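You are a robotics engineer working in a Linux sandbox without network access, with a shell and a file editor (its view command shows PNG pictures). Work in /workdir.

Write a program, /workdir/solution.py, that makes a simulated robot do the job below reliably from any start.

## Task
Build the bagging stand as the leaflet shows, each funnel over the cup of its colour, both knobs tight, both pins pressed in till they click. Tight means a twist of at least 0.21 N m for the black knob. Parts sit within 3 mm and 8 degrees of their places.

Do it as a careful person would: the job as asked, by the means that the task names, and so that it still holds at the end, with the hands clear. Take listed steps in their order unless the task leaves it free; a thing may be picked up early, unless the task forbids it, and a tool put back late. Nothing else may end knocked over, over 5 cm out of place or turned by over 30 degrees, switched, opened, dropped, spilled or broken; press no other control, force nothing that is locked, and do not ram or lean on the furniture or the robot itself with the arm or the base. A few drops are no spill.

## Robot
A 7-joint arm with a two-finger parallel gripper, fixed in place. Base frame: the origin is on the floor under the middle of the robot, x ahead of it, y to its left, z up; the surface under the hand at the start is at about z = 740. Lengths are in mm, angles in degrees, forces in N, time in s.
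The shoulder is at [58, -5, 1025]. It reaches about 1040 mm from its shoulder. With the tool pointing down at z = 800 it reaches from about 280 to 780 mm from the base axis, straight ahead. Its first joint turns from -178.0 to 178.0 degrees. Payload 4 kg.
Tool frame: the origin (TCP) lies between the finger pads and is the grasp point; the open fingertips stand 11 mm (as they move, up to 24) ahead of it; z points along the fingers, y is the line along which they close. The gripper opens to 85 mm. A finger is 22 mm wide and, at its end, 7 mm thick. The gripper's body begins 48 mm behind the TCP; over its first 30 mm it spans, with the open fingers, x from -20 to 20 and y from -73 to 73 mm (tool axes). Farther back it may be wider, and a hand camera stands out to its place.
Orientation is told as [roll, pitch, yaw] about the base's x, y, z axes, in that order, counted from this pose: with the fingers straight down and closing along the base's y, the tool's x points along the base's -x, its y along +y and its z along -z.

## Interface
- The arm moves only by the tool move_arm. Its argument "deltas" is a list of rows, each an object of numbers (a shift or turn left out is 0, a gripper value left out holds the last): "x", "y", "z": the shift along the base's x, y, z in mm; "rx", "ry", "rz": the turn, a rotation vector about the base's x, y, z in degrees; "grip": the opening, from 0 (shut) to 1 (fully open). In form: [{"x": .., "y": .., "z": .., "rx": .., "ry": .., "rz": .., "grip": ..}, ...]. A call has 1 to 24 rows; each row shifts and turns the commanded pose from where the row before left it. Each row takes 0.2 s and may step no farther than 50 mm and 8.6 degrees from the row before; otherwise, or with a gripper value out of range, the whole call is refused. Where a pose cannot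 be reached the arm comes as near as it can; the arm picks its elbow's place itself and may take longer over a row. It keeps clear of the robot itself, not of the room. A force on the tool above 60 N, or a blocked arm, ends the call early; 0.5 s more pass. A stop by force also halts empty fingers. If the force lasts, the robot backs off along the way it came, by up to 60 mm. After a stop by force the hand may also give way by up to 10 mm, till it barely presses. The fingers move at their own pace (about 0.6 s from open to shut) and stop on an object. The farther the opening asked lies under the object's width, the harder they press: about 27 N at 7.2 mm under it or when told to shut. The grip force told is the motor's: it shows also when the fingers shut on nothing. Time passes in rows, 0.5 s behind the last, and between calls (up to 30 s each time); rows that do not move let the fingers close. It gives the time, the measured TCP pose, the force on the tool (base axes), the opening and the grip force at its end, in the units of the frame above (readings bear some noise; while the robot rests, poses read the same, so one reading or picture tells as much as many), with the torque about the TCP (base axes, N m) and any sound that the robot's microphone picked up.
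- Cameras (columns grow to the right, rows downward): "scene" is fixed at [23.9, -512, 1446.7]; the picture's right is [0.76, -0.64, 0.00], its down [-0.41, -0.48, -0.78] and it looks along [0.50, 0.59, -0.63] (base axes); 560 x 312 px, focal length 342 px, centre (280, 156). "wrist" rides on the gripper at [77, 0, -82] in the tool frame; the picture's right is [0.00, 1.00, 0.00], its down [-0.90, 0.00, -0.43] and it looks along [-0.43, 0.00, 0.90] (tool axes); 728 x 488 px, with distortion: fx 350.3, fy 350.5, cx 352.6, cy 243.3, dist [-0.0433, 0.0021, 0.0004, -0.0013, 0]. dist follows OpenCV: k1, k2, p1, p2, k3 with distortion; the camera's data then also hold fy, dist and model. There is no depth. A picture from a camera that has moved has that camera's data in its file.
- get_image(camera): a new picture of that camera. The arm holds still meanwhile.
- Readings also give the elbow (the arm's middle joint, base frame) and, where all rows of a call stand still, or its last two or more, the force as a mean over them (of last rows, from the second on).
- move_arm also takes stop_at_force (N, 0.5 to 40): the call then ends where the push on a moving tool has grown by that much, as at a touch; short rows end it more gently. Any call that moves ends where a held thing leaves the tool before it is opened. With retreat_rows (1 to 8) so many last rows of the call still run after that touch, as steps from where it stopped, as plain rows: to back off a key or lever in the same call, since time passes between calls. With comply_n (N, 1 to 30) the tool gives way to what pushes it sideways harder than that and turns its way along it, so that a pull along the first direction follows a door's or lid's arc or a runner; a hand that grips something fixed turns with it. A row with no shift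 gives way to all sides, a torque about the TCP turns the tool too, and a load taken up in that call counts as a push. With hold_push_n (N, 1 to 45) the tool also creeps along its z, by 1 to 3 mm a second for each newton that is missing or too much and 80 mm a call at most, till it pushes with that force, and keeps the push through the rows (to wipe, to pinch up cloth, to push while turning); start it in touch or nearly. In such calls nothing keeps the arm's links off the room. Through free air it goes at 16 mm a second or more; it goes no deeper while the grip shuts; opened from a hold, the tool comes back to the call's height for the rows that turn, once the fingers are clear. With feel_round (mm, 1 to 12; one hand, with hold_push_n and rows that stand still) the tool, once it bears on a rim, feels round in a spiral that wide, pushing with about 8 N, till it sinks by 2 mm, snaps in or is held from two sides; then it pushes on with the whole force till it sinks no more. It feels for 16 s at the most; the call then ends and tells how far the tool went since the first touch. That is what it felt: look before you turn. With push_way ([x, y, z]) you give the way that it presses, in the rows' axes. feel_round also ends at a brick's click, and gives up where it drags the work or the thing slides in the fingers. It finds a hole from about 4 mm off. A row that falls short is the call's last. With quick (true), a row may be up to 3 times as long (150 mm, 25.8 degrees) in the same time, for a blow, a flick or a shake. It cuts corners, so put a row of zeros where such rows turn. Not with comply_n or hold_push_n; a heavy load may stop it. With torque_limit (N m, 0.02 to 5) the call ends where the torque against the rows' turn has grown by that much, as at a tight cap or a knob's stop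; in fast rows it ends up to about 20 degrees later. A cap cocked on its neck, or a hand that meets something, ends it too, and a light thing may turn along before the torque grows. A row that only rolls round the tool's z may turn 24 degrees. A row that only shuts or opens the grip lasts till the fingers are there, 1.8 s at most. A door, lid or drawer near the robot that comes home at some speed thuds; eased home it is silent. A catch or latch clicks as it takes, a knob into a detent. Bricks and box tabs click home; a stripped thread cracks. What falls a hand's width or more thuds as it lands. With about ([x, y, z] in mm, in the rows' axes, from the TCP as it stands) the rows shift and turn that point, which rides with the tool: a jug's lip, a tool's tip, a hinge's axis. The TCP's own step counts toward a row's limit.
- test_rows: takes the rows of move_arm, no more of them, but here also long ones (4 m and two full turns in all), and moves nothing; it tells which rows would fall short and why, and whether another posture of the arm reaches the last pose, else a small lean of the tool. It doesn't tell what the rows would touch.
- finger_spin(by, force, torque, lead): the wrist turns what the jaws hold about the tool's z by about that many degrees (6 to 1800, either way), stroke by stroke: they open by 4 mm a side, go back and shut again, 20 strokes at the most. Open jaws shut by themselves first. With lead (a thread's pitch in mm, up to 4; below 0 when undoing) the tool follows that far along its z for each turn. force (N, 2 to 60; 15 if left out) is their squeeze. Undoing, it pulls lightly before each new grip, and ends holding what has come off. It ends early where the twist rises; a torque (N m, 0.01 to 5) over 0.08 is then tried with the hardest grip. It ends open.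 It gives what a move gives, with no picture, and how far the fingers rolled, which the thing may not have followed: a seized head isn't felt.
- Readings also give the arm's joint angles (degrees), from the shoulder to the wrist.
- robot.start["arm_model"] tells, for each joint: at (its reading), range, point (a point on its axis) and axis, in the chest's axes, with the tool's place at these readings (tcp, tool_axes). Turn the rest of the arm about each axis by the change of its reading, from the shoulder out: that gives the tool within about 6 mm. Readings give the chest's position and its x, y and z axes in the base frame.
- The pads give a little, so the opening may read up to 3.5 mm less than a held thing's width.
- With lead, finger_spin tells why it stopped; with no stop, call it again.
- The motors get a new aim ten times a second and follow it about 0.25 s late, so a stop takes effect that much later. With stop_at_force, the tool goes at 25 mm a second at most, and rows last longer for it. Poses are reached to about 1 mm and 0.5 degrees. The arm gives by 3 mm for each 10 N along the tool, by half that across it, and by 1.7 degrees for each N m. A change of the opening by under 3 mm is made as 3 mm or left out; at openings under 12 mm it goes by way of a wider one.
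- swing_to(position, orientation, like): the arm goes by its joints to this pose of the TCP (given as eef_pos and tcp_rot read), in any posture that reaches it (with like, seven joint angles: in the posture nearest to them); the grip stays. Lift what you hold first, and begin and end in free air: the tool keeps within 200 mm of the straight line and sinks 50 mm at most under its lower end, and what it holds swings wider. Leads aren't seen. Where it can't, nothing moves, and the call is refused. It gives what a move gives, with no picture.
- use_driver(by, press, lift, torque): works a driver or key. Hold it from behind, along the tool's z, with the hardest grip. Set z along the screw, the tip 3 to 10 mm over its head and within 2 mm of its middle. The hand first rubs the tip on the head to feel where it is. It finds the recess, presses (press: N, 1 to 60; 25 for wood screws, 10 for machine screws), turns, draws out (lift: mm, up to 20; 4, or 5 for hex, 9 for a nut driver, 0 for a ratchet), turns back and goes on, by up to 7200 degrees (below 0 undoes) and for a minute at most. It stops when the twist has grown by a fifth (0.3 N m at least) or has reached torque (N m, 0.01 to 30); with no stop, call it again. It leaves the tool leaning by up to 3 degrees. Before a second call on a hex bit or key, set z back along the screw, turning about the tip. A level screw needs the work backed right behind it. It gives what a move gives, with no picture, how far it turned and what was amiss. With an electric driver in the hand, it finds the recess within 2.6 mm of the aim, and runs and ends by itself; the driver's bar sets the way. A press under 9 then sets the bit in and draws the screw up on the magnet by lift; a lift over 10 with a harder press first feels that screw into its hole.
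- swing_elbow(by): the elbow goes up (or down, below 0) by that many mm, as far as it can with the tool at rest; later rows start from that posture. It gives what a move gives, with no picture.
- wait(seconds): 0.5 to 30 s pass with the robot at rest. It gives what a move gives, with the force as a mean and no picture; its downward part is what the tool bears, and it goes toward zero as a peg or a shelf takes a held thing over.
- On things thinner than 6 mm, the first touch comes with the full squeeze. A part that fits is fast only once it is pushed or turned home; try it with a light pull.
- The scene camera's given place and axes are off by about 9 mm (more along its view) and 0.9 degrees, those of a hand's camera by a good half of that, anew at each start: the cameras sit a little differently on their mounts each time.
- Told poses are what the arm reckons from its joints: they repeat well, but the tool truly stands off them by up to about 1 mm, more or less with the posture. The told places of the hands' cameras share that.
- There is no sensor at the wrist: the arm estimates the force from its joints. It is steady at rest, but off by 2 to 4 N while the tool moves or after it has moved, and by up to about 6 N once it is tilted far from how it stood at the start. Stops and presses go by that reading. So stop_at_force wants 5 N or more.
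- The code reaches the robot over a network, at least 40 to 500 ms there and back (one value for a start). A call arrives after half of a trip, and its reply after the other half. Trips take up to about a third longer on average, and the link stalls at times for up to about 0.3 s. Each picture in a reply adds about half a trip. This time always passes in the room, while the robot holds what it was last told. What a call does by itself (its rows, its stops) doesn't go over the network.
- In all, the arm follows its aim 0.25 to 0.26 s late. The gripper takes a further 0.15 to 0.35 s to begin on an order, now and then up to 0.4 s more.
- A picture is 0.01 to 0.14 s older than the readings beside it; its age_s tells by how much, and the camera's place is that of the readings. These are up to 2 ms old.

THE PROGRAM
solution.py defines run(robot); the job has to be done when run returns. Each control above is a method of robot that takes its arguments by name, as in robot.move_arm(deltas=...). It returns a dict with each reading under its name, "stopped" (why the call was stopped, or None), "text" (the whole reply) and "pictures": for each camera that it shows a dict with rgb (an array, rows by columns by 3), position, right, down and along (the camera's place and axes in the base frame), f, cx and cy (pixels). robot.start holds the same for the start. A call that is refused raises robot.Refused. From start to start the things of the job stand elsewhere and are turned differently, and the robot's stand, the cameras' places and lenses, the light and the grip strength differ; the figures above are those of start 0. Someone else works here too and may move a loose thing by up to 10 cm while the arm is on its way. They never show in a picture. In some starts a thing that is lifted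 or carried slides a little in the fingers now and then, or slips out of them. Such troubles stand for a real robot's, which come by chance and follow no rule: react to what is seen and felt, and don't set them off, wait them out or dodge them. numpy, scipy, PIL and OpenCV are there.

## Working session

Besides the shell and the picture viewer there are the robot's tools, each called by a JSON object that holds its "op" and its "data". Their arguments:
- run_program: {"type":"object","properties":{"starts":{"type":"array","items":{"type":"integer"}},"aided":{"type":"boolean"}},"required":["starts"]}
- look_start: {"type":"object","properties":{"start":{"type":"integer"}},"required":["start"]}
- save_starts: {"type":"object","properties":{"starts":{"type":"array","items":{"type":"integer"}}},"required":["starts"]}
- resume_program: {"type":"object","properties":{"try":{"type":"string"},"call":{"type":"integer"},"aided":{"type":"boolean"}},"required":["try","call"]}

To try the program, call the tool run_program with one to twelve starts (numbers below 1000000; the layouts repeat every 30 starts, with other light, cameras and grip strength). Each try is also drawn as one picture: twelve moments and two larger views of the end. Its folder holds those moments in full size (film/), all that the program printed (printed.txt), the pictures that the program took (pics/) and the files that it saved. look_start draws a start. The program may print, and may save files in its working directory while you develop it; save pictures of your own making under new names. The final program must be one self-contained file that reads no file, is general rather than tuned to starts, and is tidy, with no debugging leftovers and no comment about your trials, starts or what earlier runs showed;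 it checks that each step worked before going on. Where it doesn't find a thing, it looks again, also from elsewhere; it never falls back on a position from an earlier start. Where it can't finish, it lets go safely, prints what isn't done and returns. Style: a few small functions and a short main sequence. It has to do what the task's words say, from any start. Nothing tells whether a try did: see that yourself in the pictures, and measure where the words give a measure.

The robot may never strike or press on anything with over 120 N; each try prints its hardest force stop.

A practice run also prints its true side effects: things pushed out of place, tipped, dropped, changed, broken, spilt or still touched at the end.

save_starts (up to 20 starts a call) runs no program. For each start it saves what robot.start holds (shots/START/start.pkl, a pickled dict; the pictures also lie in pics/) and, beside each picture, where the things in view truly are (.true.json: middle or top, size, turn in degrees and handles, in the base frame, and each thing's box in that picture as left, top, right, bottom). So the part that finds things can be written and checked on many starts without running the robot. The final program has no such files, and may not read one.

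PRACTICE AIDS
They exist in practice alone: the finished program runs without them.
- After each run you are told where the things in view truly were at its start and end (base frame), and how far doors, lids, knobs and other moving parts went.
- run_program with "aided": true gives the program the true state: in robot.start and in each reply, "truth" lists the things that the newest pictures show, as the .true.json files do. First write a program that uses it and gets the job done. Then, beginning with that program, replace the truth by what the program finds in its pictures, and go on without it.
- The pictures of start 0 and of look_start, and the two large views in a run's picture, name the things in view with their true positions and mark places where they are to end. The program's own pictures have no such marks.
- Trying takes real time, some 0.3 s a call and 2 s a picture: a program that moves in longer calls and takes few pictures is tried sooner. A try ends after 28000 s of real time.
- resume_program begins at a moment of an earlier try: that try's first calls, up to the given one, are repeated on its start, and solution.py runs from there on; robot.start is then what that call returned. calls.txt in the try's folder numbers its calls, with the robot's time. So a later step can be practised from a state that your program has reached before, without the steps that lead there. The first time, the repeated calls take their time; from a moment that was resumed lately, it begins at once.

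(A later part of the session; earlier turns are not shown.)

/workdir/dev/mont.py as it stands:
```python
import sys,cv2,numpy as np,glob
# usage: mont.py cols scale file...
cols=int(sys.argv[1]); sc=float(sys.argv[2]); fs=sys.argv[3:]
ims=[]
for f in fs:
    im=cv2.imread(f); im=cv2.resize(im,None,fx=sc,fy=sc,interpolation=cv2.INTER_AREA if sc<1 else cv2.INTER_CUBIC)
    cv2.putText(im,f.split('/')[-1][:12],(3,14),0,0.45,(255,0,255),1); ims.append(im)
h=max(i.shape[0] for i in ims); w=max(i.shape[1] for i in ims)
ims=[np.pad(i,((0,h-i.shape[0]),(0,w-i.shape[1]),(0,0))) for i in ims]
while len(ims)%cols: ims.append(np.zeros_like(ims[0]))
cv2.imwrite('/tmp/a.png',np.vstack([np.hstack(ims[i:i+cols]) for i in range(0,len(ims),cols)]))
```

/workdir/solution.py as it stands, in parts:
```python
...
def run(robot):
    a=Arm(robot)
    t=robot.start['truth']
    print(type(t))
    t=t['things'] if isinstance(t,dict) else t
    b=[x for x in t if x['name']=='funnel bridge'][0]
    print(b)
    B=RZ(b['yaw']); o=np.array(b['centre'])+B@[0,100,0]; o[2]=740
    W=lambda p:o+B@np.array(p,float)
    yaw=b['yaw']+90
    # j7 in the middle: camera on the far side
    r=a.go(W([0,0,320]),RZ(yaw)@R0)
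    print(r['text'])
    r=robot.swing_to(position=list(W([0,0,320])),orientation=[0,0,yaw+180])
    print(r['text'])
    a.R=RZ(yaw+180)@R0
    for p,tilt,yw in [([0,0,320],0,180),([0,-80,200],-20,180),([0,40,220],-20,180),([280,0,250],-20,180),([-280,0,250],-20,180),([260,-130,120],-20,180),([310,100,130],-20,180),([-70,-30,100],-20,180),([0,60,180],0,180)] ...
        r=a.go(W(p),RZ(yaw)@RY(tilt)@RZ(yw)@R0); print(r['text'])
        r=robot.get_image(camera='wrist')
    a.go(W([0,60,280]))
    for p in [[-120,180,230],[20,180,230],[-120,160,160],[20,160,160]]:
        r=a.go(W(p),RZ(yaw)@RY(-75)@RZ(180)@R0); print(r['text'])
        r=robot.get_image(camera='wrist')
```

View /tmp/b.png

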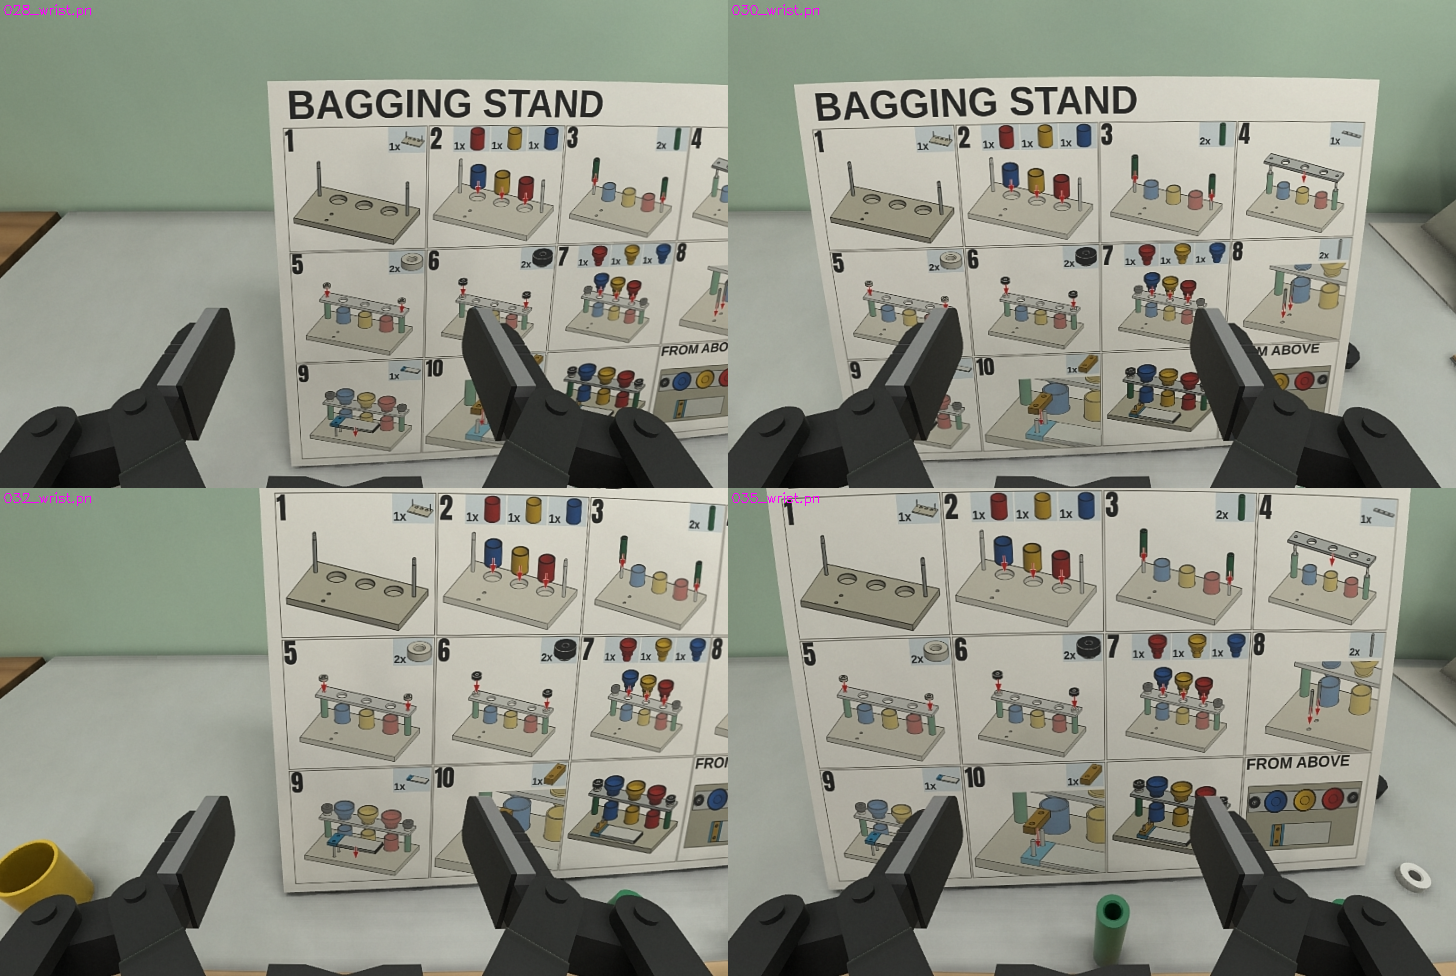

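View /tmp/a.png

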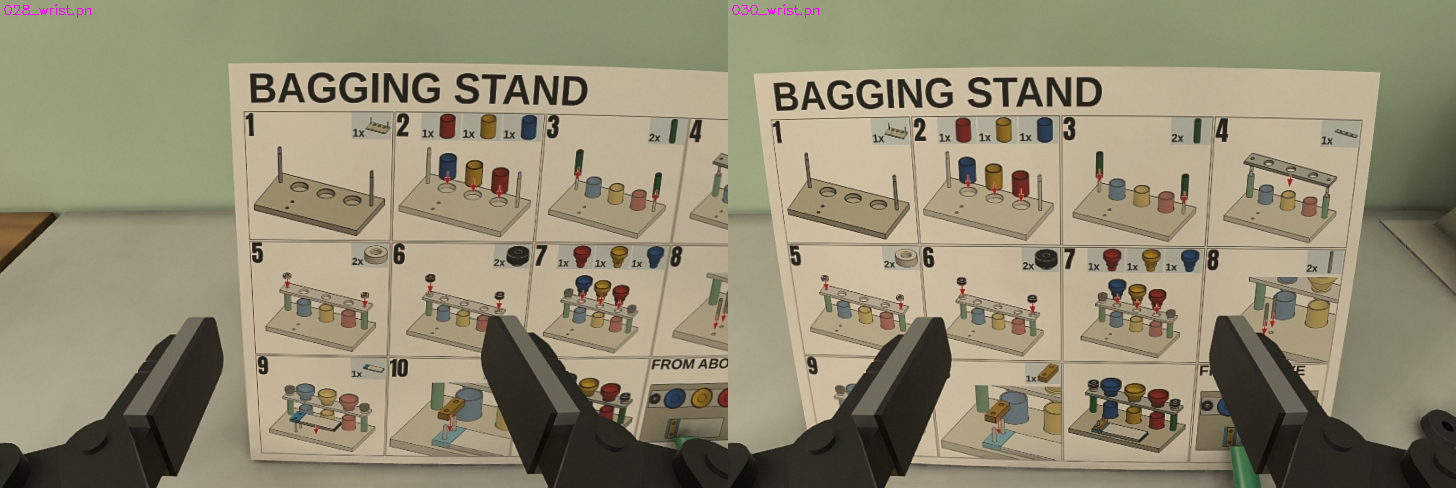

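```bash
cd /workdir; P=runs/005_start0/pics; python3 dev/mont.py 2 1 $P/007_wrist.png $P/009_wrist.png $P/012_wrist.png $P/014_wrist.png $P/017_wrist.png $P/019_wrist.png
```

```text
(no output)
```

View /tmp/a.png

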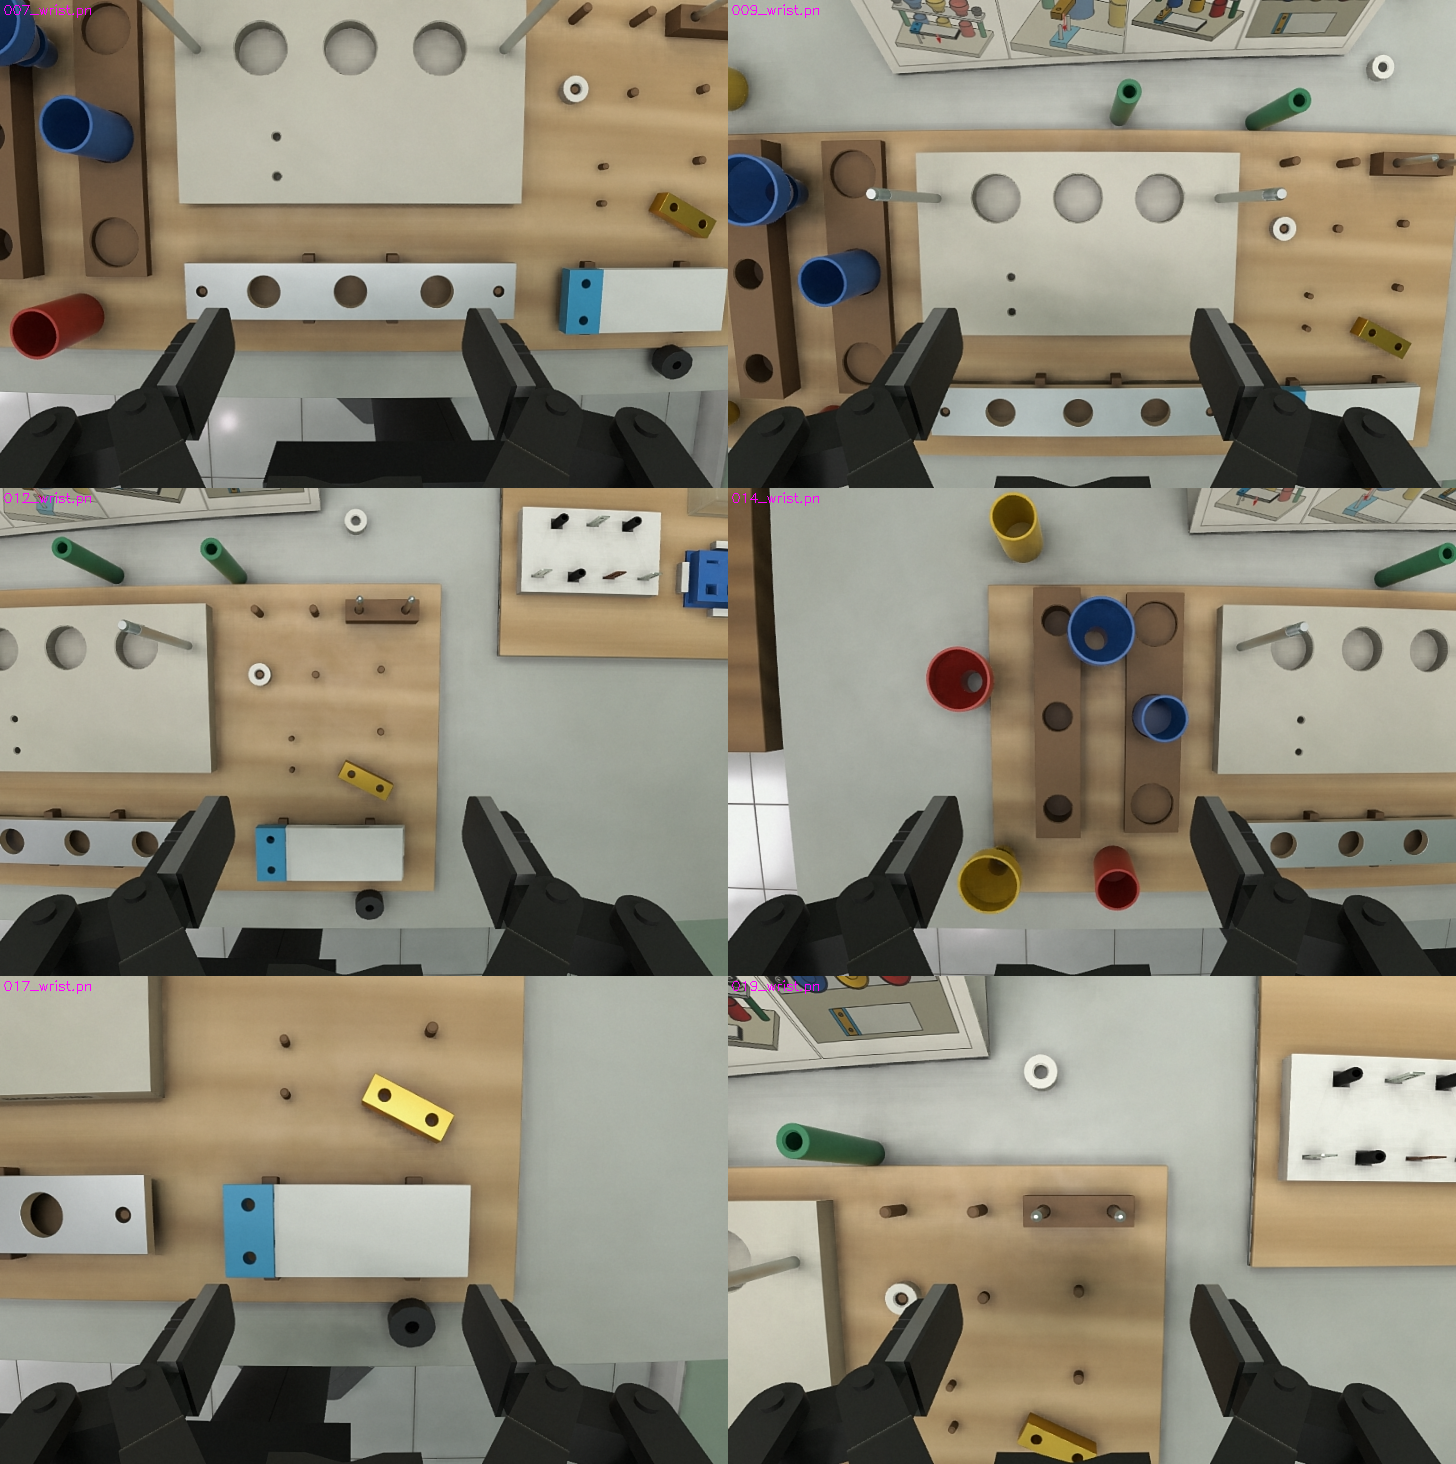

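```bash
cd /workdir
python3 -c "import torch" ; python3 -c "import sklearn"; python3 -c "import matplotlib; print('mpl')"; python3 -c "import numba"; which gcc g++
cat > dev/core.py <<'E'
import numpy as np, cv2, pickle, time
from scipy.spatial.transform import Rotation as Rot
UP=np.array([0,0,1.]); DOWN=np.diag([-1.,1,-1])
def turn(v): return Rot.from_rotvec(v,degrees=True).as_matrix()
def pose(p=(0,0,0),R=np.eye(3)):
    T=np.eye(4); T[:3,:3]=R; T[:3,3]=p; return T
def apply(T,P): return np.asarray(P,float)@T[:3,:3].T+T[:3,3]
inv=np.linalg.inv
def unit(v): v=np.asarray(v,float); return v/np.linalg.norm(v,axis=-1,keepdims=True)
def wrap(a): return (a+180)%360-180
def tilt_of(z):
    ax=np.cross(-UP,z); n=np.linalg.norm(ax)
    return ax/max(n,1e-9)*np.degrees(np.arctan2(n,-z[2]))
def split(T):
    t=tilt_of(T[:3,2]); x=turn(-t)@T[:3,0]
    az=np.degrees(np.arctan2(T[1,3],T[0,3]))
    return np.r_[T[:3,3],t[:2],az+wrap(np.degrees(np.arctan2(x[1],x[0]))-az)]
def join(v): return pose(v[:3],turn([v[3],v[4],0])@turn([0,0,v[5]+180])@DOWN)
class Arm:
    def __init__(s,robot):
        s.r=robot; s.take(robot.start); s.shots=[]
        p=robot.start['pictures']['wrist']
        s.mount=inv(s.T)@pose(p['position'],np.c_[p['right'],p['down'],p['along']])
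    def take(s,r):
        s.last=r; s.T=pose(r['eef_pos'],Rot.from_euler('xyz',r['tcp_rot'],degrees=True).as_matrix()@DOWN); return r
    def go(s,T,grip=None,step=45,**kw):
        a,b=split(s.T),split(T)
        n=int(max(1,np.ceil(np.linalg.norm((b-a)[:3])/step),np.ceil((np.linalg.norm((b-a)[3:5])+abs(b-a)[5])/8)))
        P=[join(a+(b-a)*k/n) for k in range(n+1)]
        rows=[dict(zip(['x','y','z','rx','ry','rz'],map(float,np.r_[B[:3,3]-A[:3,3],Rot.from_matrix(B[:3,:3]@A[:3,:3].T).as_rotvec(degrees=True)]))) for A,B in zip(P,P[1:])]
        if grip is not None:
            for r in rows: r['grip']=grip
        for i in range(0,n,24): s.take(s.r.move_arm(deltas=rows[i:i+24],**kw))
        return s.last
    def shot(s,cam='wrist',tag=''):
        r=s.r.get_image(camera=cam); p=dict(r['pictures'][cam]); p['rgb']=cv2.imencode('.png',p['rgb'])[1]
        s.shots.append(dict(pic=p,cam=cam,tag=tag,T=s.T,width=s.last['grip_width'],joints=s.last['joint angles'],truth=r.get('truth')))
    def aim(s,eye,target,up):
        z=unit(np.subtract(target,eye)); x=unit(np.cross(z,up)); return pose(eye,np.c_[x,np.cross(z,x),z])@inv(s.mount)
def board_of(robot):
    b=[x for x in robot.start['truth'] if x['name']=='funnel bridge'][0]
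    B=turn([0,0,b['yaw']]); o=np.array(b['centre'])+B@[0,100,0]; o[2]=740
    return pose(o,B)
E
cat dev/core.py > solution.py; cat >> solution.py <<'E'
def run(robot):
    t0=time.time()
    a=Arm(robot); B=board_of(robot); W=lambda p:apply(B,p); ey=B[:3,1]; ex=B[:3,0]
    az=np.arctan2(a.T[1,3],a.T[0,3]); u=np.array([np.cos(az),np.sin(az),0])
    T=a.aim(u*500+[0,0,1280],u*500+[0,0,740],u)
    r=a.take(robot.swing_to(position=list(T[:3,3]),orientation=list(Rot.from_matrix(T[:3,:3]@DOWN).as_euler('xyz',degrees=True)),like=[-np.degrees(az)*-1,0,0,90,0,60,0]))
    a.shot(tag='over')
    L=[]
    for x,y in [(-310,-90),(-310,110),(0,90),(290,200),(290,50),(290,-110),(0,-110)]:
        r=a.go(a.aim(W([x*.93,y*.8-20,370]),W([x,y,0]),ey)); a.shot(tag='survey'); L.append(r['text'])
    for eye,tg,up in [([-120,0,230],[-40,20,20],ex*-1+ey*.3),([120,0,230],[40,20,20],ex+ey*.3),([0,100,260],[0,0,20],ey)]:
        r=a.go(a.aim(W(eye),W(tg),up)); a.shot(tag='cal'); L.append(r['text'])
    r=a.go(a.aim(W([0,100,330]),W([0,260,100]),ey),grip=0); r=a.go(a.T,grip=0); a.shot(tag='leaf'); L.append(r['text'])
    pickle.dump(dict(shots=a.shots,B=B,mount=a.mount,texts=L),open('data.pkl','wb'))
    print(round(time.time()-t0),sum('short' in t for t in L))
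E
```

```text
Traceback (most recent call last):
  File "<string>", line 1, in <module>
    import torch
ModuleNotFoundError: No module named 'torch'
Traceback (most recent call last):
  File "<string>", line 1, in <module>
    import sklearn
ModuleNotFoundError: No module named 'sklearn'
Traceback (most recent call last):
  File "<string>", line 1, in <module>
    import matplotlib; print('mpl')
    ^^^^^^^^^^^^^^^^^
ModuleNotFoundError: No module named 'matplotlib'
Traceback (most recent call last):
  File "<string>", line 1, in <module>
    import numba
ModuleNotFoundError: No module named 'numba'
which: no gcc in (/usr/local/sbin:/usr/local/bin:/usr/sbin:/usr/bin:/sbin:/bin)
which: no g++ in (/usr/local/sbin:/usr/local/bin:/usr/sbin:/usr/bin:/sbin:/bin)
```

{"op": "run_program", "data": {"starts": [18], "aided": true}}

```text
start 18: the program ran to its end; ended at 40 s after 25 calls; force stops 0; side effects: none; picture: runs/006_start18/film.png
truly, at the start (base frame, mm): funnel bridge middle [198.0, 382.0, 765.0], turned -45.0 degrees; blue catch cup middle [38.0, 485.0, 775.0], turned 23.0 degrees; blue stand funnel middle [234.0, 797.0, 770.0], turned 97.0 degrees; yellow catch cup middle [107.0, 803.0, 775.0], turned -43.0 degrees; yellow stand funnel middle [-22.0, 655.0, 779.0], turned -133.0 degrees; red catch cup middle [86.0, 384.0, 771.0], turned -44.0 degrees; red stand funnel middle [-1.0, 762.0, 761.0], turned 117.0 degrees; spacer tube middle [541.0, 450.0, 767.0], turned 163.0 degrees; thick washer middle [445.0, 509.0, 750.0], turned 151.0 degrees; spacer tube middle [501.0, 488.0, 767.0], turned -73.0 degrees; thick washer middle [598.0, 417.0, 744.0], turned -37.0 degrees; bag pad middle [375.0, 191.0, 762.0], turned -45.0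 degrees; brass keeper bar middle [196.0, 269.0, 749.0], turned -130.0 degrees; black knob middle [480.0, 383.0, 758.0], turned -37.0 degrees; black knob middle [288.0, 192.0, 750.0], turned -44.0 degrees; bag pin middle [564.0, 341.0, 777.0], turned -45.0 degrees
truly, at the end (base frame, mm): funnel bridge middle [198.0, 382.0, 765.0], turned -45.0 degrees; blue catch cup middle [38.0, 485.0, 775.0], turned 23.0 degrees; blue stand funnel middle [234.0, 797.0, 770.0], turned 97.0 degrees; yellow catch cup middle [107.0, 803.0, 775.0], turned -43.0 degrees; yellow stand funnel middle [-22.0, 655.0, 779.0], turned -133.0 degrees; red catch cup middle [86.0, 384.0, 771.0], turned -44.0 degrees; red stand funnel middle [-1.0, 762.0, 761.0], turned 117.0 degrees; spacer tube middle [541.0, 450.0, 767.0], turned 163.0 degrees; spacer tube middle [501.0, 488.0, 767.0], turned -73.0 degrees; thick washer middle [598.0, 417.0, 744.0], turned -37.0 degrees; bag pad middle [375.0, 191.0, 762.0], turned -45.0 degrees; brass keeper bar middle [196.0, 269.0, 749.0], turned -130.0 degrees; black knob middle [480.0, 383.0, 758.0], turned -37.0 degrees; black knob middle [288.0, 192.0, 750.0], turned -44.0 degrees; bag pin middle [564.0, 341.0, 777.0], turned -45.0 degrees; bagging stand leaflet middle [487.0, 654.0, 873.0], turned -44.0 degrees
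31 0
```

```bash
cd /workdir; ls runs/006_start18; python3 dev/mont.py 3 0.75 $(ls runs/006_start18/pics/*wrist.png | tail -12)
```

```text
calls.txt
data.pkl
film
film.png
pics
printed.txt
solution.py
```

View /tmp/a.png

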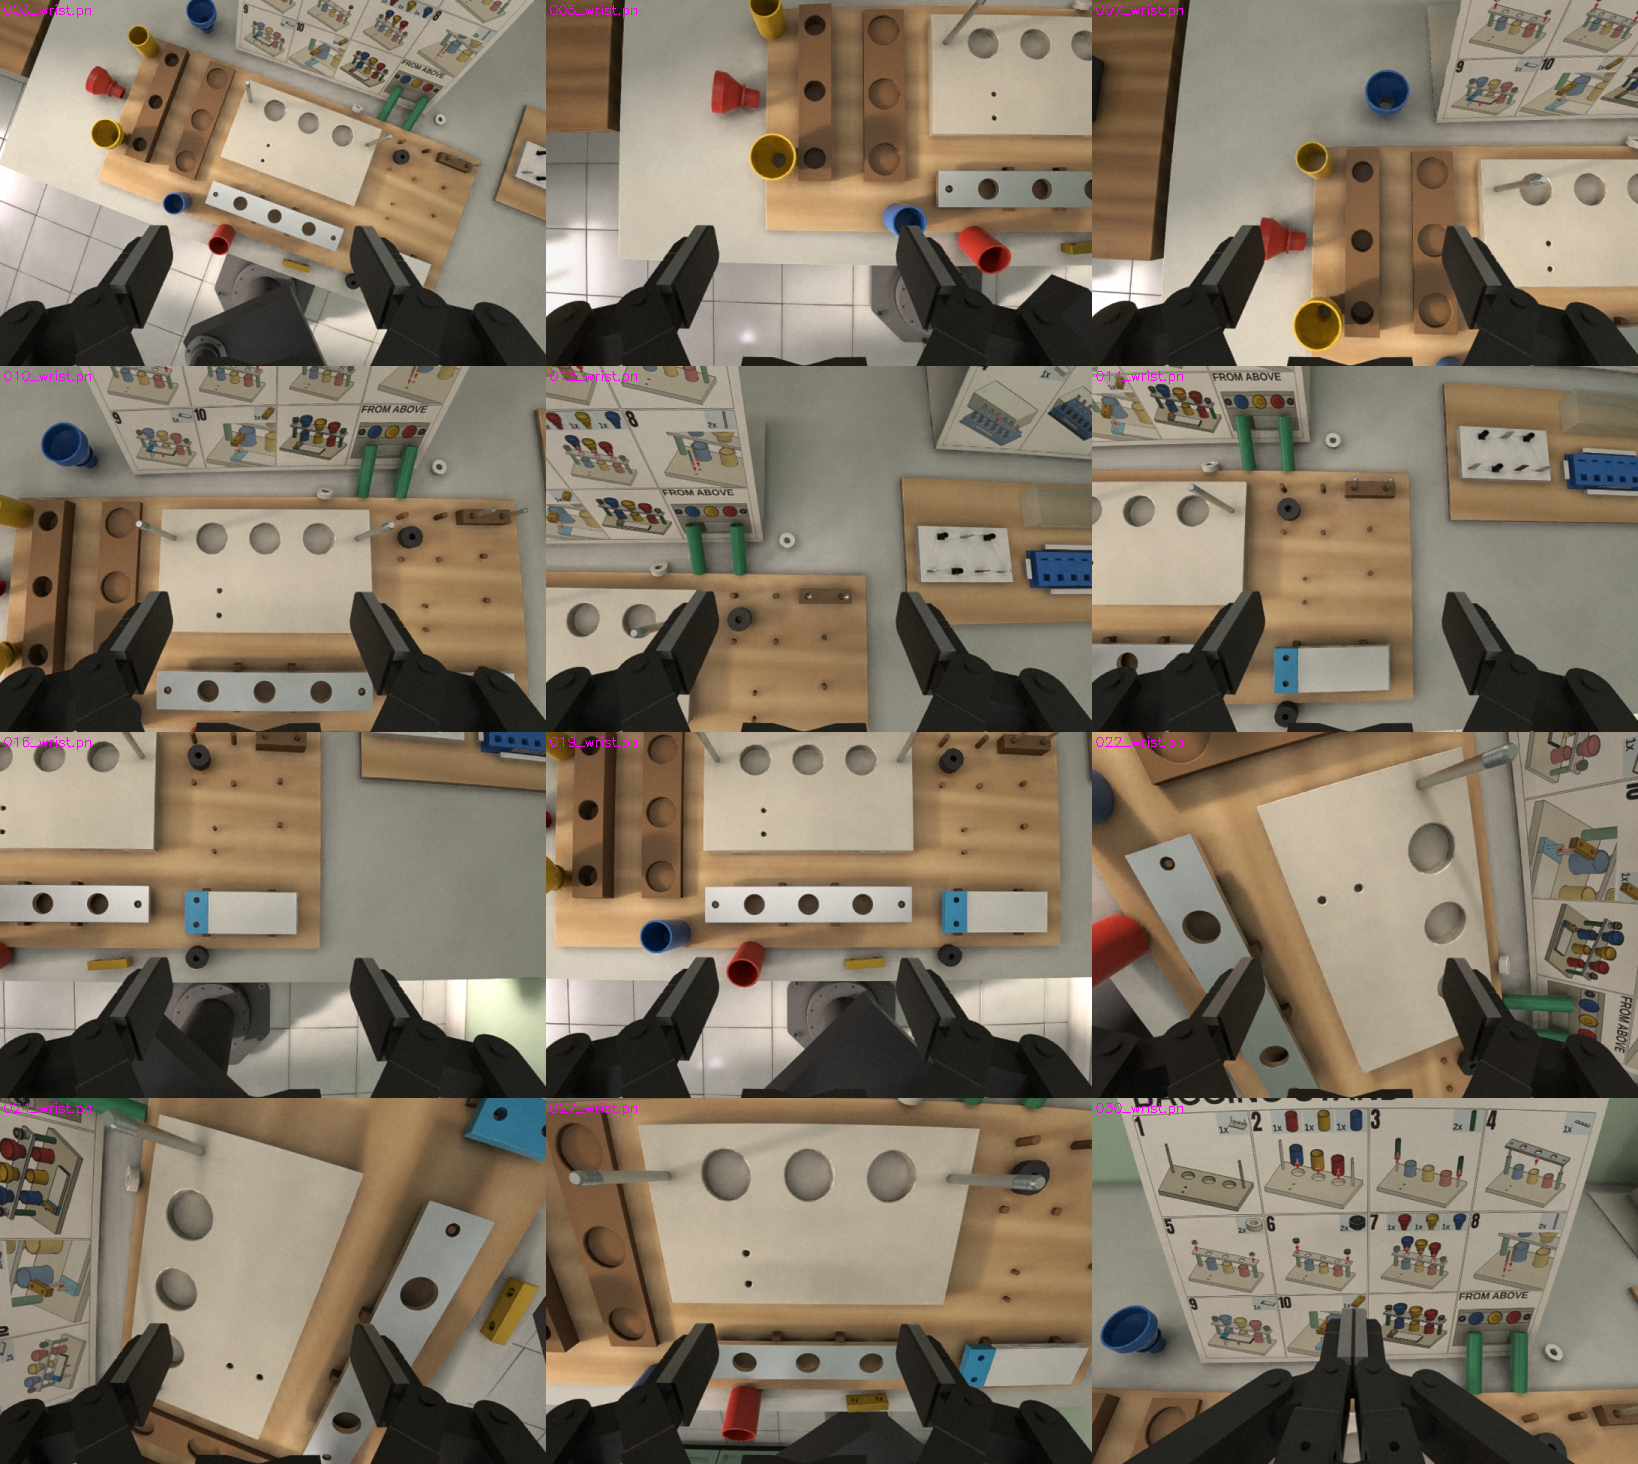

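```bash
cd /workdir; cat dev/core.py > solution.py; cat >> solution.py <<'E'
def run(robot):
    t0=time.time()
    a=Arm(robot); B=board_of(robot); W=lambda p:apply(B,p); ey=B[:3,1]; ex=B[:3,0]
    az=np.arctan2(a.T[1,3],a.T[0,3]); u=np.array([np.cos(az),np.sin(az),0])
    T=a.aim(u*500+[0,0,1280],u*500+[0,0,740],u)
    r=a.take(robot.swing_to(position=list(T[:3,3]),orientation=list(Rot.from_matrix(T[:3,:3]@DOWN).as_euler('xyz',degrees=True)),like=[-np.degrees(az)*-1,0,0,90,0,60,0]))
    L=[]
    def v(eye,tg,up,tag):
        r=a.go(a.aim(W(eye),W(tg),B[:3,:3]@np.array(up,float))); a.shot(tag=tag); L.append(r['text'])
    for eye,tg,up in [([-120,0,230],[-40,20,20],[-1,.3,0]),([120,0,230],[40,20,20],[1,.3,0]),([0,100,260],[0,0,20],[0,1,0]),([0,-60,220],[0,-20,20],[0,1,0])]:
        v(eye,tg,up,'cal')
    v([-250,20,260],[-250,0,0],[0,1,0],'left')
    v([-330,-60,170],[-405,-70,20],[0,1,0],'funnel')
    v([-400,-60,170],[-405,-90,20],[0,1,0],'funnel')
    v([-230,-60,190],[-210,-140,20],[0,1,0],'cup')
    v([-260,-100,200],[-180,-20,20],[0,1,0],'cup')
    v([-60,40,170],[-70,-10,20],[0,1,0],'holes')
    v([0,-120,180],[0,30,90],[0,1,1],'rods')
    v([100,-60,200],[124,90,90],[0,1,1],'rods')
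    v([260,40,260],[260,20,0],[0,1,0],'right')
    v([300,20,170],[290,100,20],[0,1,0],'pins')
    v([260,-20,150],[260,-70,20],[0,1,0],'pad')
    v([140,-20,150],[200,-100,20],[-1,1,0],'pad')
    v([100,-20,150],[60,-100,20],[1,1,0],'bridge')
    a.go(a.aim(W([0,0,300]),W([0,0,0]),ey))
    sc=robot.start['pictures']['scene']; print(sc['position'])
    for g in (1,.66,.48,.25,.07,0):
        a.go(a.T,grip=g); a.go(a.T,grip=g); a.shot(tag='grip')
    a.go(a.T,grip=1)
    p=np.array(sc['position'])+np.array(sc['along'])*380
    for ang in (0,90):
        d=turn([0,0,ang])@unit([sc['right'][0],sc['right'][1],0])
        r=a.go(pose(p+[0,0,-70],np.c_[d,np.cross(-UP,d),-UP])); L.append(r['text']); a.shot('scene','self')
    pickle.dump(dict(shots=a.shots,B=B,mount=a.mount,texts=L),open('data.pkl','wb'))
    print(round(time.time()-t0),[i for i,t in enumerate(L) if 'short' in t])
E
```

```text
(no output)
```

{"op": "run_program", "data": {"starts": [23], "aided": true}}

```text
start 23: the program ran to its end; ended at 77 s after 61 calls; force stops 0; side effects: none; picture: runs/007_start23/film.png
truly, at the start (base frame, mm): funnel bridge middle [198.0, 382.0, 765.0], turned -45.0 degrees; blue catch cup middle [145.0, 619.0, 777.0], turned -45.0 degrees; blue stand funnel middle [177.0, 816.0, 770.0], turned 160.0 degrees; yellow catch cup middle [209.0, 682.0, 777.0], turned -45.0 degrees; yellow stand funnel middle [-87.0, 674.0, 761.0], turned -30.0 degrees; red catch cup middle [33.0, 508.0, 775.0], turned -87.0 degrees; red stand funnel middle [75.0, 802.0, 770.0], turned -48.0 degrees; spacer tube middle [502.0, 339.0, 784.0], turned -118.0 degrees; thick washer middle [629.0, 409.0, 744.0], turned 29.0 degrees; spacer tube middle [588.0, 260.0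, 784.0], turned -102.0 degrees; thick washer middle [567.0, 413.0, 744.0], turned 39.0 degrees; bag pad middle [375.0, 191.0, 762.0], turned -45.0 degrees; brass keeper bar middle [352.0, 123.0, 746.0], turned 37.0 degrees; black knob middle [541.0, 286.0, 758.0], turned -45.0 degrees; black knob middle [433.0, 241.0, 758.0], turned -2.0 degrees; bag pin middle [564.0, 341.0, 777.0], turned -45.0 degrees
truly, at the end (base frame, mm): funnel bridge middle [198.0, 382.0, 765.0], turned -45.0 degrees; blue catch cup middle [145.0, 619.0, 777.0], turned -45.0 degrees; blue stand funnel middle [177.0, 816.0, 770.0], turned 160.0 degrees; yellow catch cup middle [209.0, 682.0, 777.0], turned -45.0 degrees; yellow stand funnel middle [-87.0, 674.0, 761.0], turned -30.0 degrees; red catch cup middle [33.0, 508.0, 775.0], turned -87.0 degrees; red stand funnel middle [75.0, 802.0, 770.0], turned -48.0 degrees; spacer tube middle [502.0, 339.0, 784.0], turned -118.0 degrees; thick washer middle [629.0, 409.0, 744.0], turned 29.0 degrees; spacer tube middle [588.0, 260.0, 784.0], turned -102.0 degrees; thick washer middle [567.0, 413.0, 744.0], turned 39.0 degrees; bag pad middle [375.0, 191.0, 762.0], turned -45.0 degrees; brass keeper bar middle [352.0, 123.0, 746.0], turned 37.0 degrees; black knob middle [541.0, 286.0, 758.0], turned -45.0 degrees; black knob middle [433.0, 241.0, 758.0], turned -2.0 degrees; bag pin middle [564.0, 341.0, 777.0], turned -45.0 degrees
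[-470.9  440.9 1610.1]
59 [10, 11, 12, 13, 14, 15, 17, 18]
```

```bash
cd /workdir; python3 -c "
import pickle
d=pickle.load(open('runs/007_start23/data.pkl','rb'))
for t in d['texts']:
    print([l[:130] for l in t.split('\n') if l.startswith(('joint a','out'))])
"; python3 dev/mont.py 3 0.75 $(ls runs/007_start23/pics/*wrist.png | sed -n '6,17p')
```

```text
['joint angles: [56.5, 32.6, -23.5, 99.9, 25.6, 39.4, 25.3]']
['joint angles: [78.3, 27.8, 19.8, 106.6, -3.2, 35.8, -88.4]']
['joint angles: [61.2, 34.1, -5.1, 84.5, 4.5, 58.9, -22.4]']
['joint angles: [36.1, 58.5, -78.3, 136.7, 106.2, 82.1, -131.5]']
['joint angles: [63.8, 64.8, -78.7, 78.8, 83.6, 86.7, -95.2]']
['joint angles: [67.1, 74.1, -76.8, 95.9, 109.7, 65.3, -131.4]']
['joint angles: [84.8, 75.4, -74.6, 59.8, 83.9, 84.1, -98.4]']
['joint angles: [63.8, 70.9, -83.5, 81.2, 69.6, 93.4, -98.3]']
['joint angles: [87.4, 65.2, -53.9, 95.5, 93.1, 98.8, -118.0]']
['joint angles: [33.8, 65.7, -77.7, 100.2, 74.3, 70.3, -85.5]']
['joint angles: [68.8, 73.5, -38.4, 144.4, 133.1, 117.5, -175.4]', 'out of reach, approached as far as the arm can: row 9 (row 9: joint 4, 6, 7 at its end (1 is at the shoulder); short by 7.0 mm and']
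['joint angles: [67.5, 73.3, -37.2, 144.9, 134.2, 117.8, -175.1]', 'out of reach, approached as far as the arm can: row 1 (row 1: joint 4, 6, 7 at its end (1 is at the shoulder); short by 21.0 mm an']
['joint angles: [66.2, 73.0, -38.2, 144.9, 134.6, 117.2, -173.6]', 'out of reach, approached as far as the arm can: row 1 (row 1: joint 4, 6, 7 at its end (1 is at the shoulder); short by 37.0 mm an']
['joint angles: [65.8, 73.1, -37.7, 145.1, 135.5, 117.1, -173.6]', 'out of reach, approached as far as the arm can: row 1 (row 1: joint 4, 6, 7 at its end (1 is at the shoulder); short by 40.0 mm an']
['joint angles: [64.2, 73.5, -40.0, 144.8, 135.2, 117.3, -171.6]', 'out of reach, approached as far as the arm can: row 1 (row 1: joint 4, 6 at its end (1 is at the shoulder); short by 28.0 mm and 7']
['joint angles: [62.5, 73.9, -42.2, 144.8, 135.3, 117.7, -168.7]', 'out of reach, approached as far as the arm can: row 1 (row 1: joint 4, 6 at its end (1 is at the shoulder); short by 11.0 mm and 5']
['joint angles: [22.8, 74.0, -85.9, 97.9, 62.2, 90.9, -119.5]']
['joint angles: [102.2, 35.6, -53.6, 35.1, 35.9, 118.0, 110.4]', "out of reach, approached as far as the arm can: row 5 (row 5: the arm would meet the robot's body; short by 18.0 mm and 7.0 degree"]
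['joint angles: [101.8, 35.5, -53.8, 35.4, 35.5, 117.7, 109.7]', "out of reach, approached as far as the arm can: row 1 (row 1: the arm would meet the robot's body; short by 2.0 mm and 8.0 degrees"]
```

View /tmp/a.png

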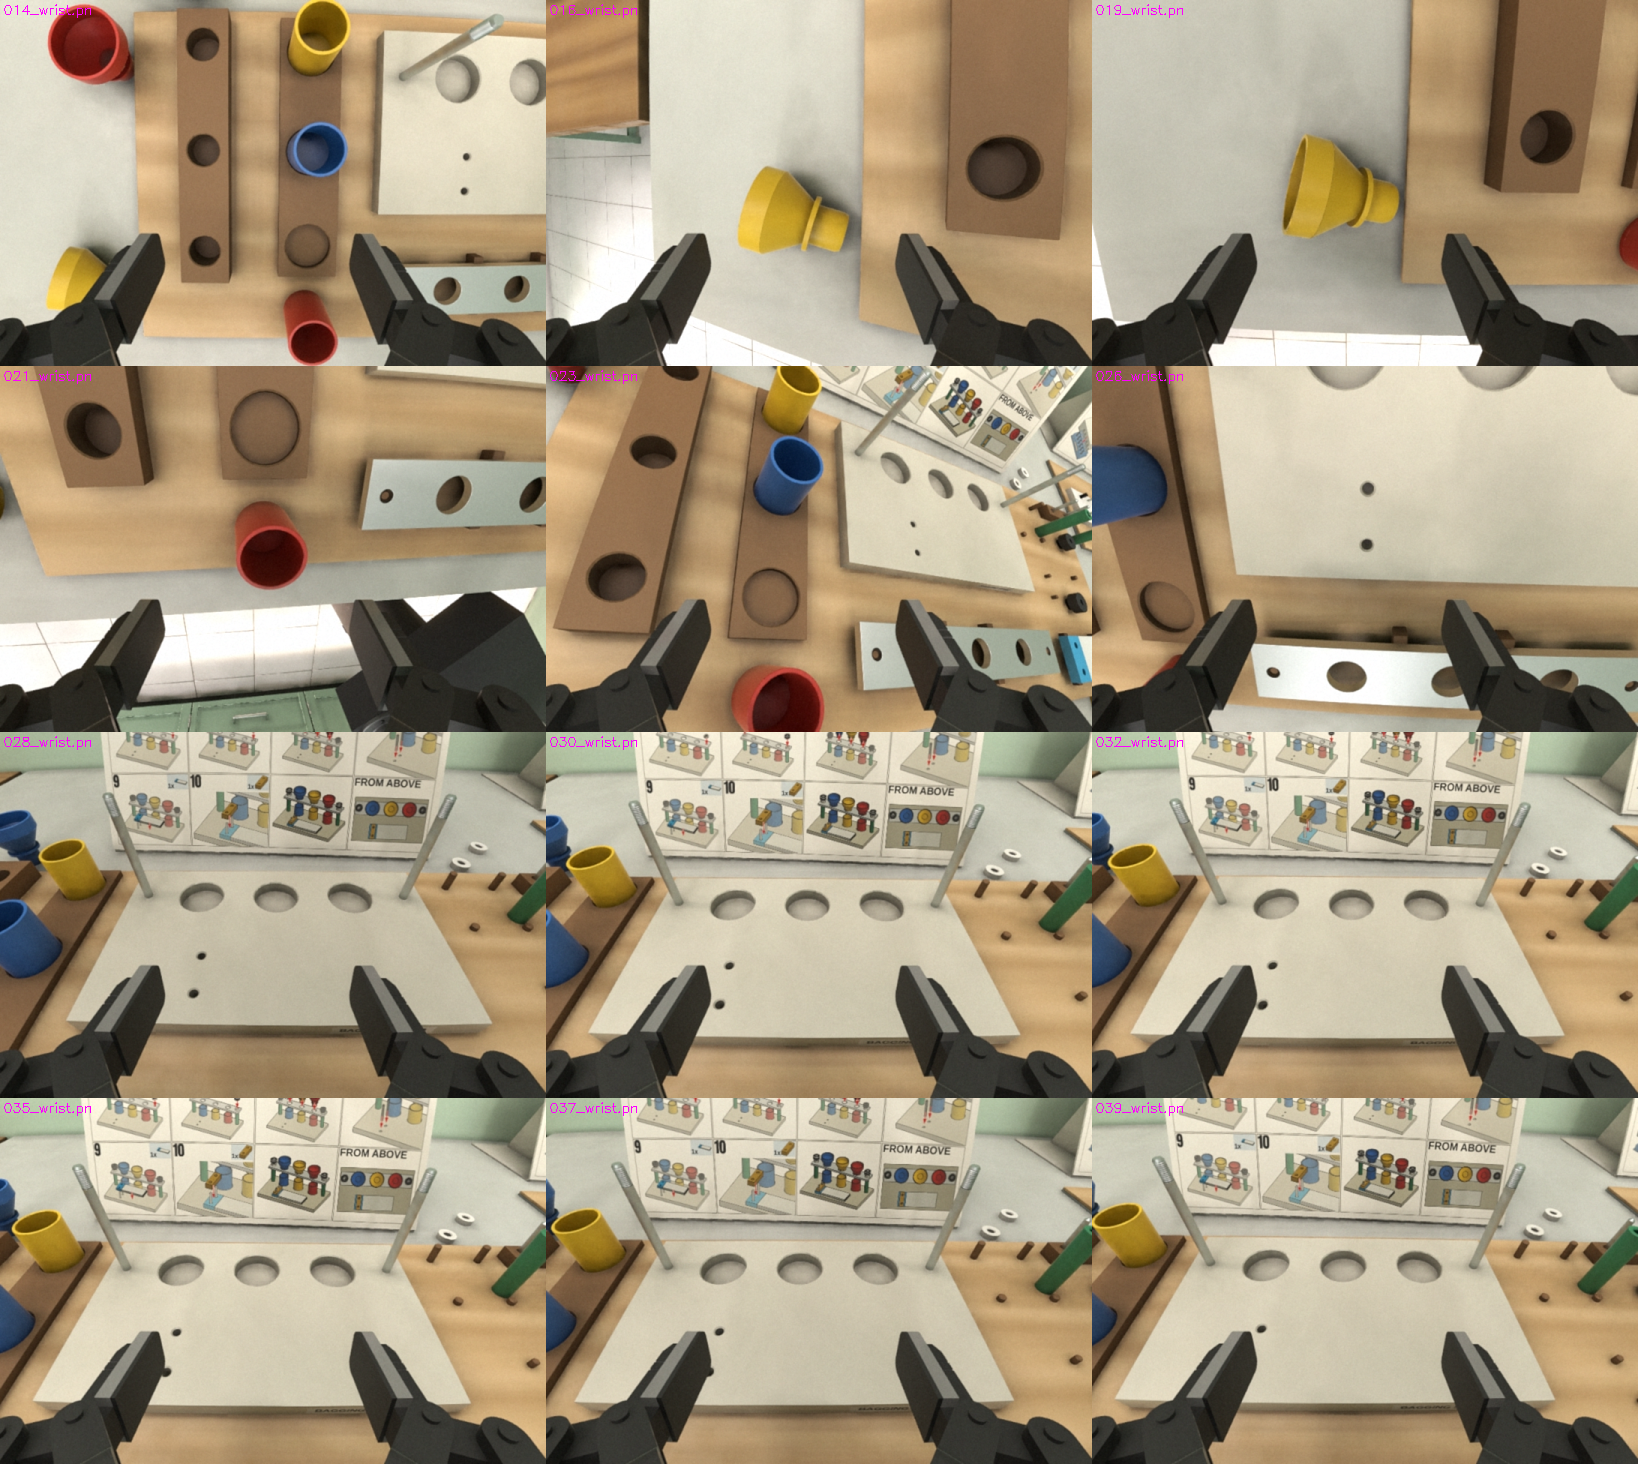

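```bash
cd /workdir; cat > /tmp/k.py <<'E'
import sys; sys.path.insert(0,'dev')
from core import *
np.set_printoptions(precision=2,suppress=True)
for s in (0,7):
    d=pickle.load(open(f'shots/{s}/start.pkl','rb')); m=d['arm_model']
    T=np.eye(4)
    for p,a,q in zip(m['point'],m['axis'],m['at']):
        print(apply(T,p),T[:3,:3]@a)
        R=turn(-q*unit(a)); T=T@pose(np.array(p)-R@p,R)
    print(apply(T,m['tcp']),T[:3,:3]@np.array(m['tool_axes']).T)
E
python3 /tmp/k.py
```

```text
[  60.     0.  -128.4] [0. 0. 1.]
[60.03 -5.32  0.  ] [-0.  1.  0.]
[ 59.98 -11.75 210.32] [ 0.  0. -1.]
[ 59.95  -5.34 420.78] [-0.  1.  0.]
[ 59.94   1.04 629.23] [ 0.  0. -1.]
[ 59.92   1.15 735.14] [-0.  1. -0.]
[ 59.89   1.39 902.64] [ 0. -0. -1.]
[  59.87    1.43 1044.64] [[-1.  0. -0.]
 [-0. -1.  0.]
 [-0.  0.  1.]]
[  60.     0.  -128.4] [0. 0. 1.]
[59.97 -5.41  0.  ] [-0.  1.  0.]
[ 59.99 -11.73 210.42] [-0. -0. -1.]
[ 59.97  -5.4  420.75] [-0.  1. -0.]
[ 59.99   0.98 629.29] [-0. -0. -1.]
[ 59.95   1.16 735.12] [-0.  1.  0.]
[ 59.92   1.3  902.62] [-0.  0. -1.]
[  59.96    1.26 1044.62] [[-1. -0.  0.]
 [ 0. -1. -0.]
 [ 0. -0.  1.]]
```

```bash
cd /workdir; cat > dev/v0.py <<'E'
import sys; sys.path.insert(0,'/workdir/dev')
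from core import *
np.set_printoptions(precision=2,suppress=True,linewidth=200)
class View:
    def __init__(s,sh,mount):
        p=sh['pic']; s.rgb=cv2.imdecode(p['rgb'],1) if p['rgb'].ndim<3 else p['rgb']
        s.told=pose(p['position'],np.c_[p['right'],p['down'],p['along']]); s.fix=np.eye(4)
        s.f=np.array([p['f'],p.get('fy',p['f'])]); s.c=np.array([p['cx'],p['cy']]); s.k=np.array(p.get('dist',[0]*5))
        s.tool=s.told@inv(mount); s.width=sh['width']; s.tag=sh['tag']; s.truth=sh['truth']
        s.img=cv2.GaussianBlur(np.sqrt(s.rgb.astype(np.float32)*255),(0,0),.6)
    @property
    def cam(s): return s.told@s.fix
    def project(s,P,cam=None):
        Q=apply(inv(s.cam if cam is None else cam),P); x,y=Q[...,0]/Q[...,2],Q[...,1]/Q[...,2]; r=x*x+y*y; k=s.k
        g=1+k[0]*r+k[1]*r*r
        return np.stack([x*g+2*k[2]*x*y+k[3]*(r+2*x*x),y*g+k[2]*(r+2*y*y)+2*k[3]*x*y],-1)*s.f+s.c
    def ortho(s,B,z,x0,x1,y0,y1,sc):
        X,Y=np.meshgrid(np.arange(x0,x1,1/sc),np.arange(y1,y0,-1/sc))
        uv=s.project(apply(B,np.stack([X,Y,X*0+z],-1))).astype(np.float32)
        im=cv2.remap(s.rgb,uv[...,0],uv[...,1],cv2.INTER_CUBIC)[...,::-1].copy()
        return im
def load(run):
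    d=pickle.load(open(f'/workdir/runs/{run}/data.pkl','rb'))
    return d,[View(s,d['mount']) for s in d['shots']]
E
cat > /tmp/t.py <<'E'
import sys; sys.path.insert(0,'/workdir/dev')
from v0 import *
seen=set()
for run in ('006_start18','007_start23'):
  d,V=load(run); print(d['mount'])
  for v in V:
    for t in v.truth:
        if (run,t['name']) not in seen and any(k in t['name'] for k in ('base','leaflet','board','rack','rod')):
            seen.add((run,t['name'])); print(t['name'],apply(inv(d['B']),t['centre']),{k:x for k,x in t.items() if k not in('name','box','centre')})
d,V=load('006_start18')
im=V[0].ortho(d['B'],9,-400,400,-200,300,2)
for x in range(-400,400,50): cv2.line(im,((x+400)*2,0),((x+400)*2,1000),(255,0,255),1); cv2.putText(im,str(x),((x+400)*2+2,12),0,.4,(0,0,0))
for y in range(-200,300,50): cv2.line(im,(0,(300-y)*2),(1600,(300-y)*2),(255,0,255),1); cv2.putText(im,str(y),(2,(300-y)*2-2),0,.4,(0,0,0))
cv2.imwrite('/tmp/a.png',im)
E
python3 /tmp/t.py
```

```text
[[  0.    -0.9   -0.43  78.3 ]
 [  1.    -0.     0.     0.1 ]
 [ -0.    -0.43   0.9  -81.1 ]
 [  0.     0.     0.     1.  ]]
bagging stand work board [ 0.    0.41 15.  ] {'size': [740.0, 320.0, 31.0], 'yaw': -45.0, 'tilt': 0, 'foot_top_z': [740.0, 771.0]}
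stand base [ 0.71 54.86 66.  ] {'size': [284.0, 164.0, 114.0], 'yaw': -45.0, 'tilt': 0, 'foot_top_z': [749.0, 863.0]}
bagging stand leaflet [ 12.02 296.69 133.  ] {'size': [420.0, 193.0, 265.0], 'yaw': -44.0, 'tilt': 0, 'foot_top_z': [740.0, 1005.0]}
[[  0.    -0.9   -0.43  75.76]
 [  1.    -0.     0.    -0.75]
 [ -0.    -0.43   0.9  -80.94]
 [  0.     0.     0.     1.  ]]
bagging stand work board [ 0.    0.41 15.  ] {'size': [740.0, 320.0, 31.0], 'yaw': -45.0, 'tilt': 0, 'foot_top_z': [740.0, 771.0]}
stand base [ 0.71 54.86 66.  ] {'size': [284.0, 164.0, 114.0], 'yaw': -45.0, 'tilt': 0, 'foot_top_z': [749.0, 863.0]}
```

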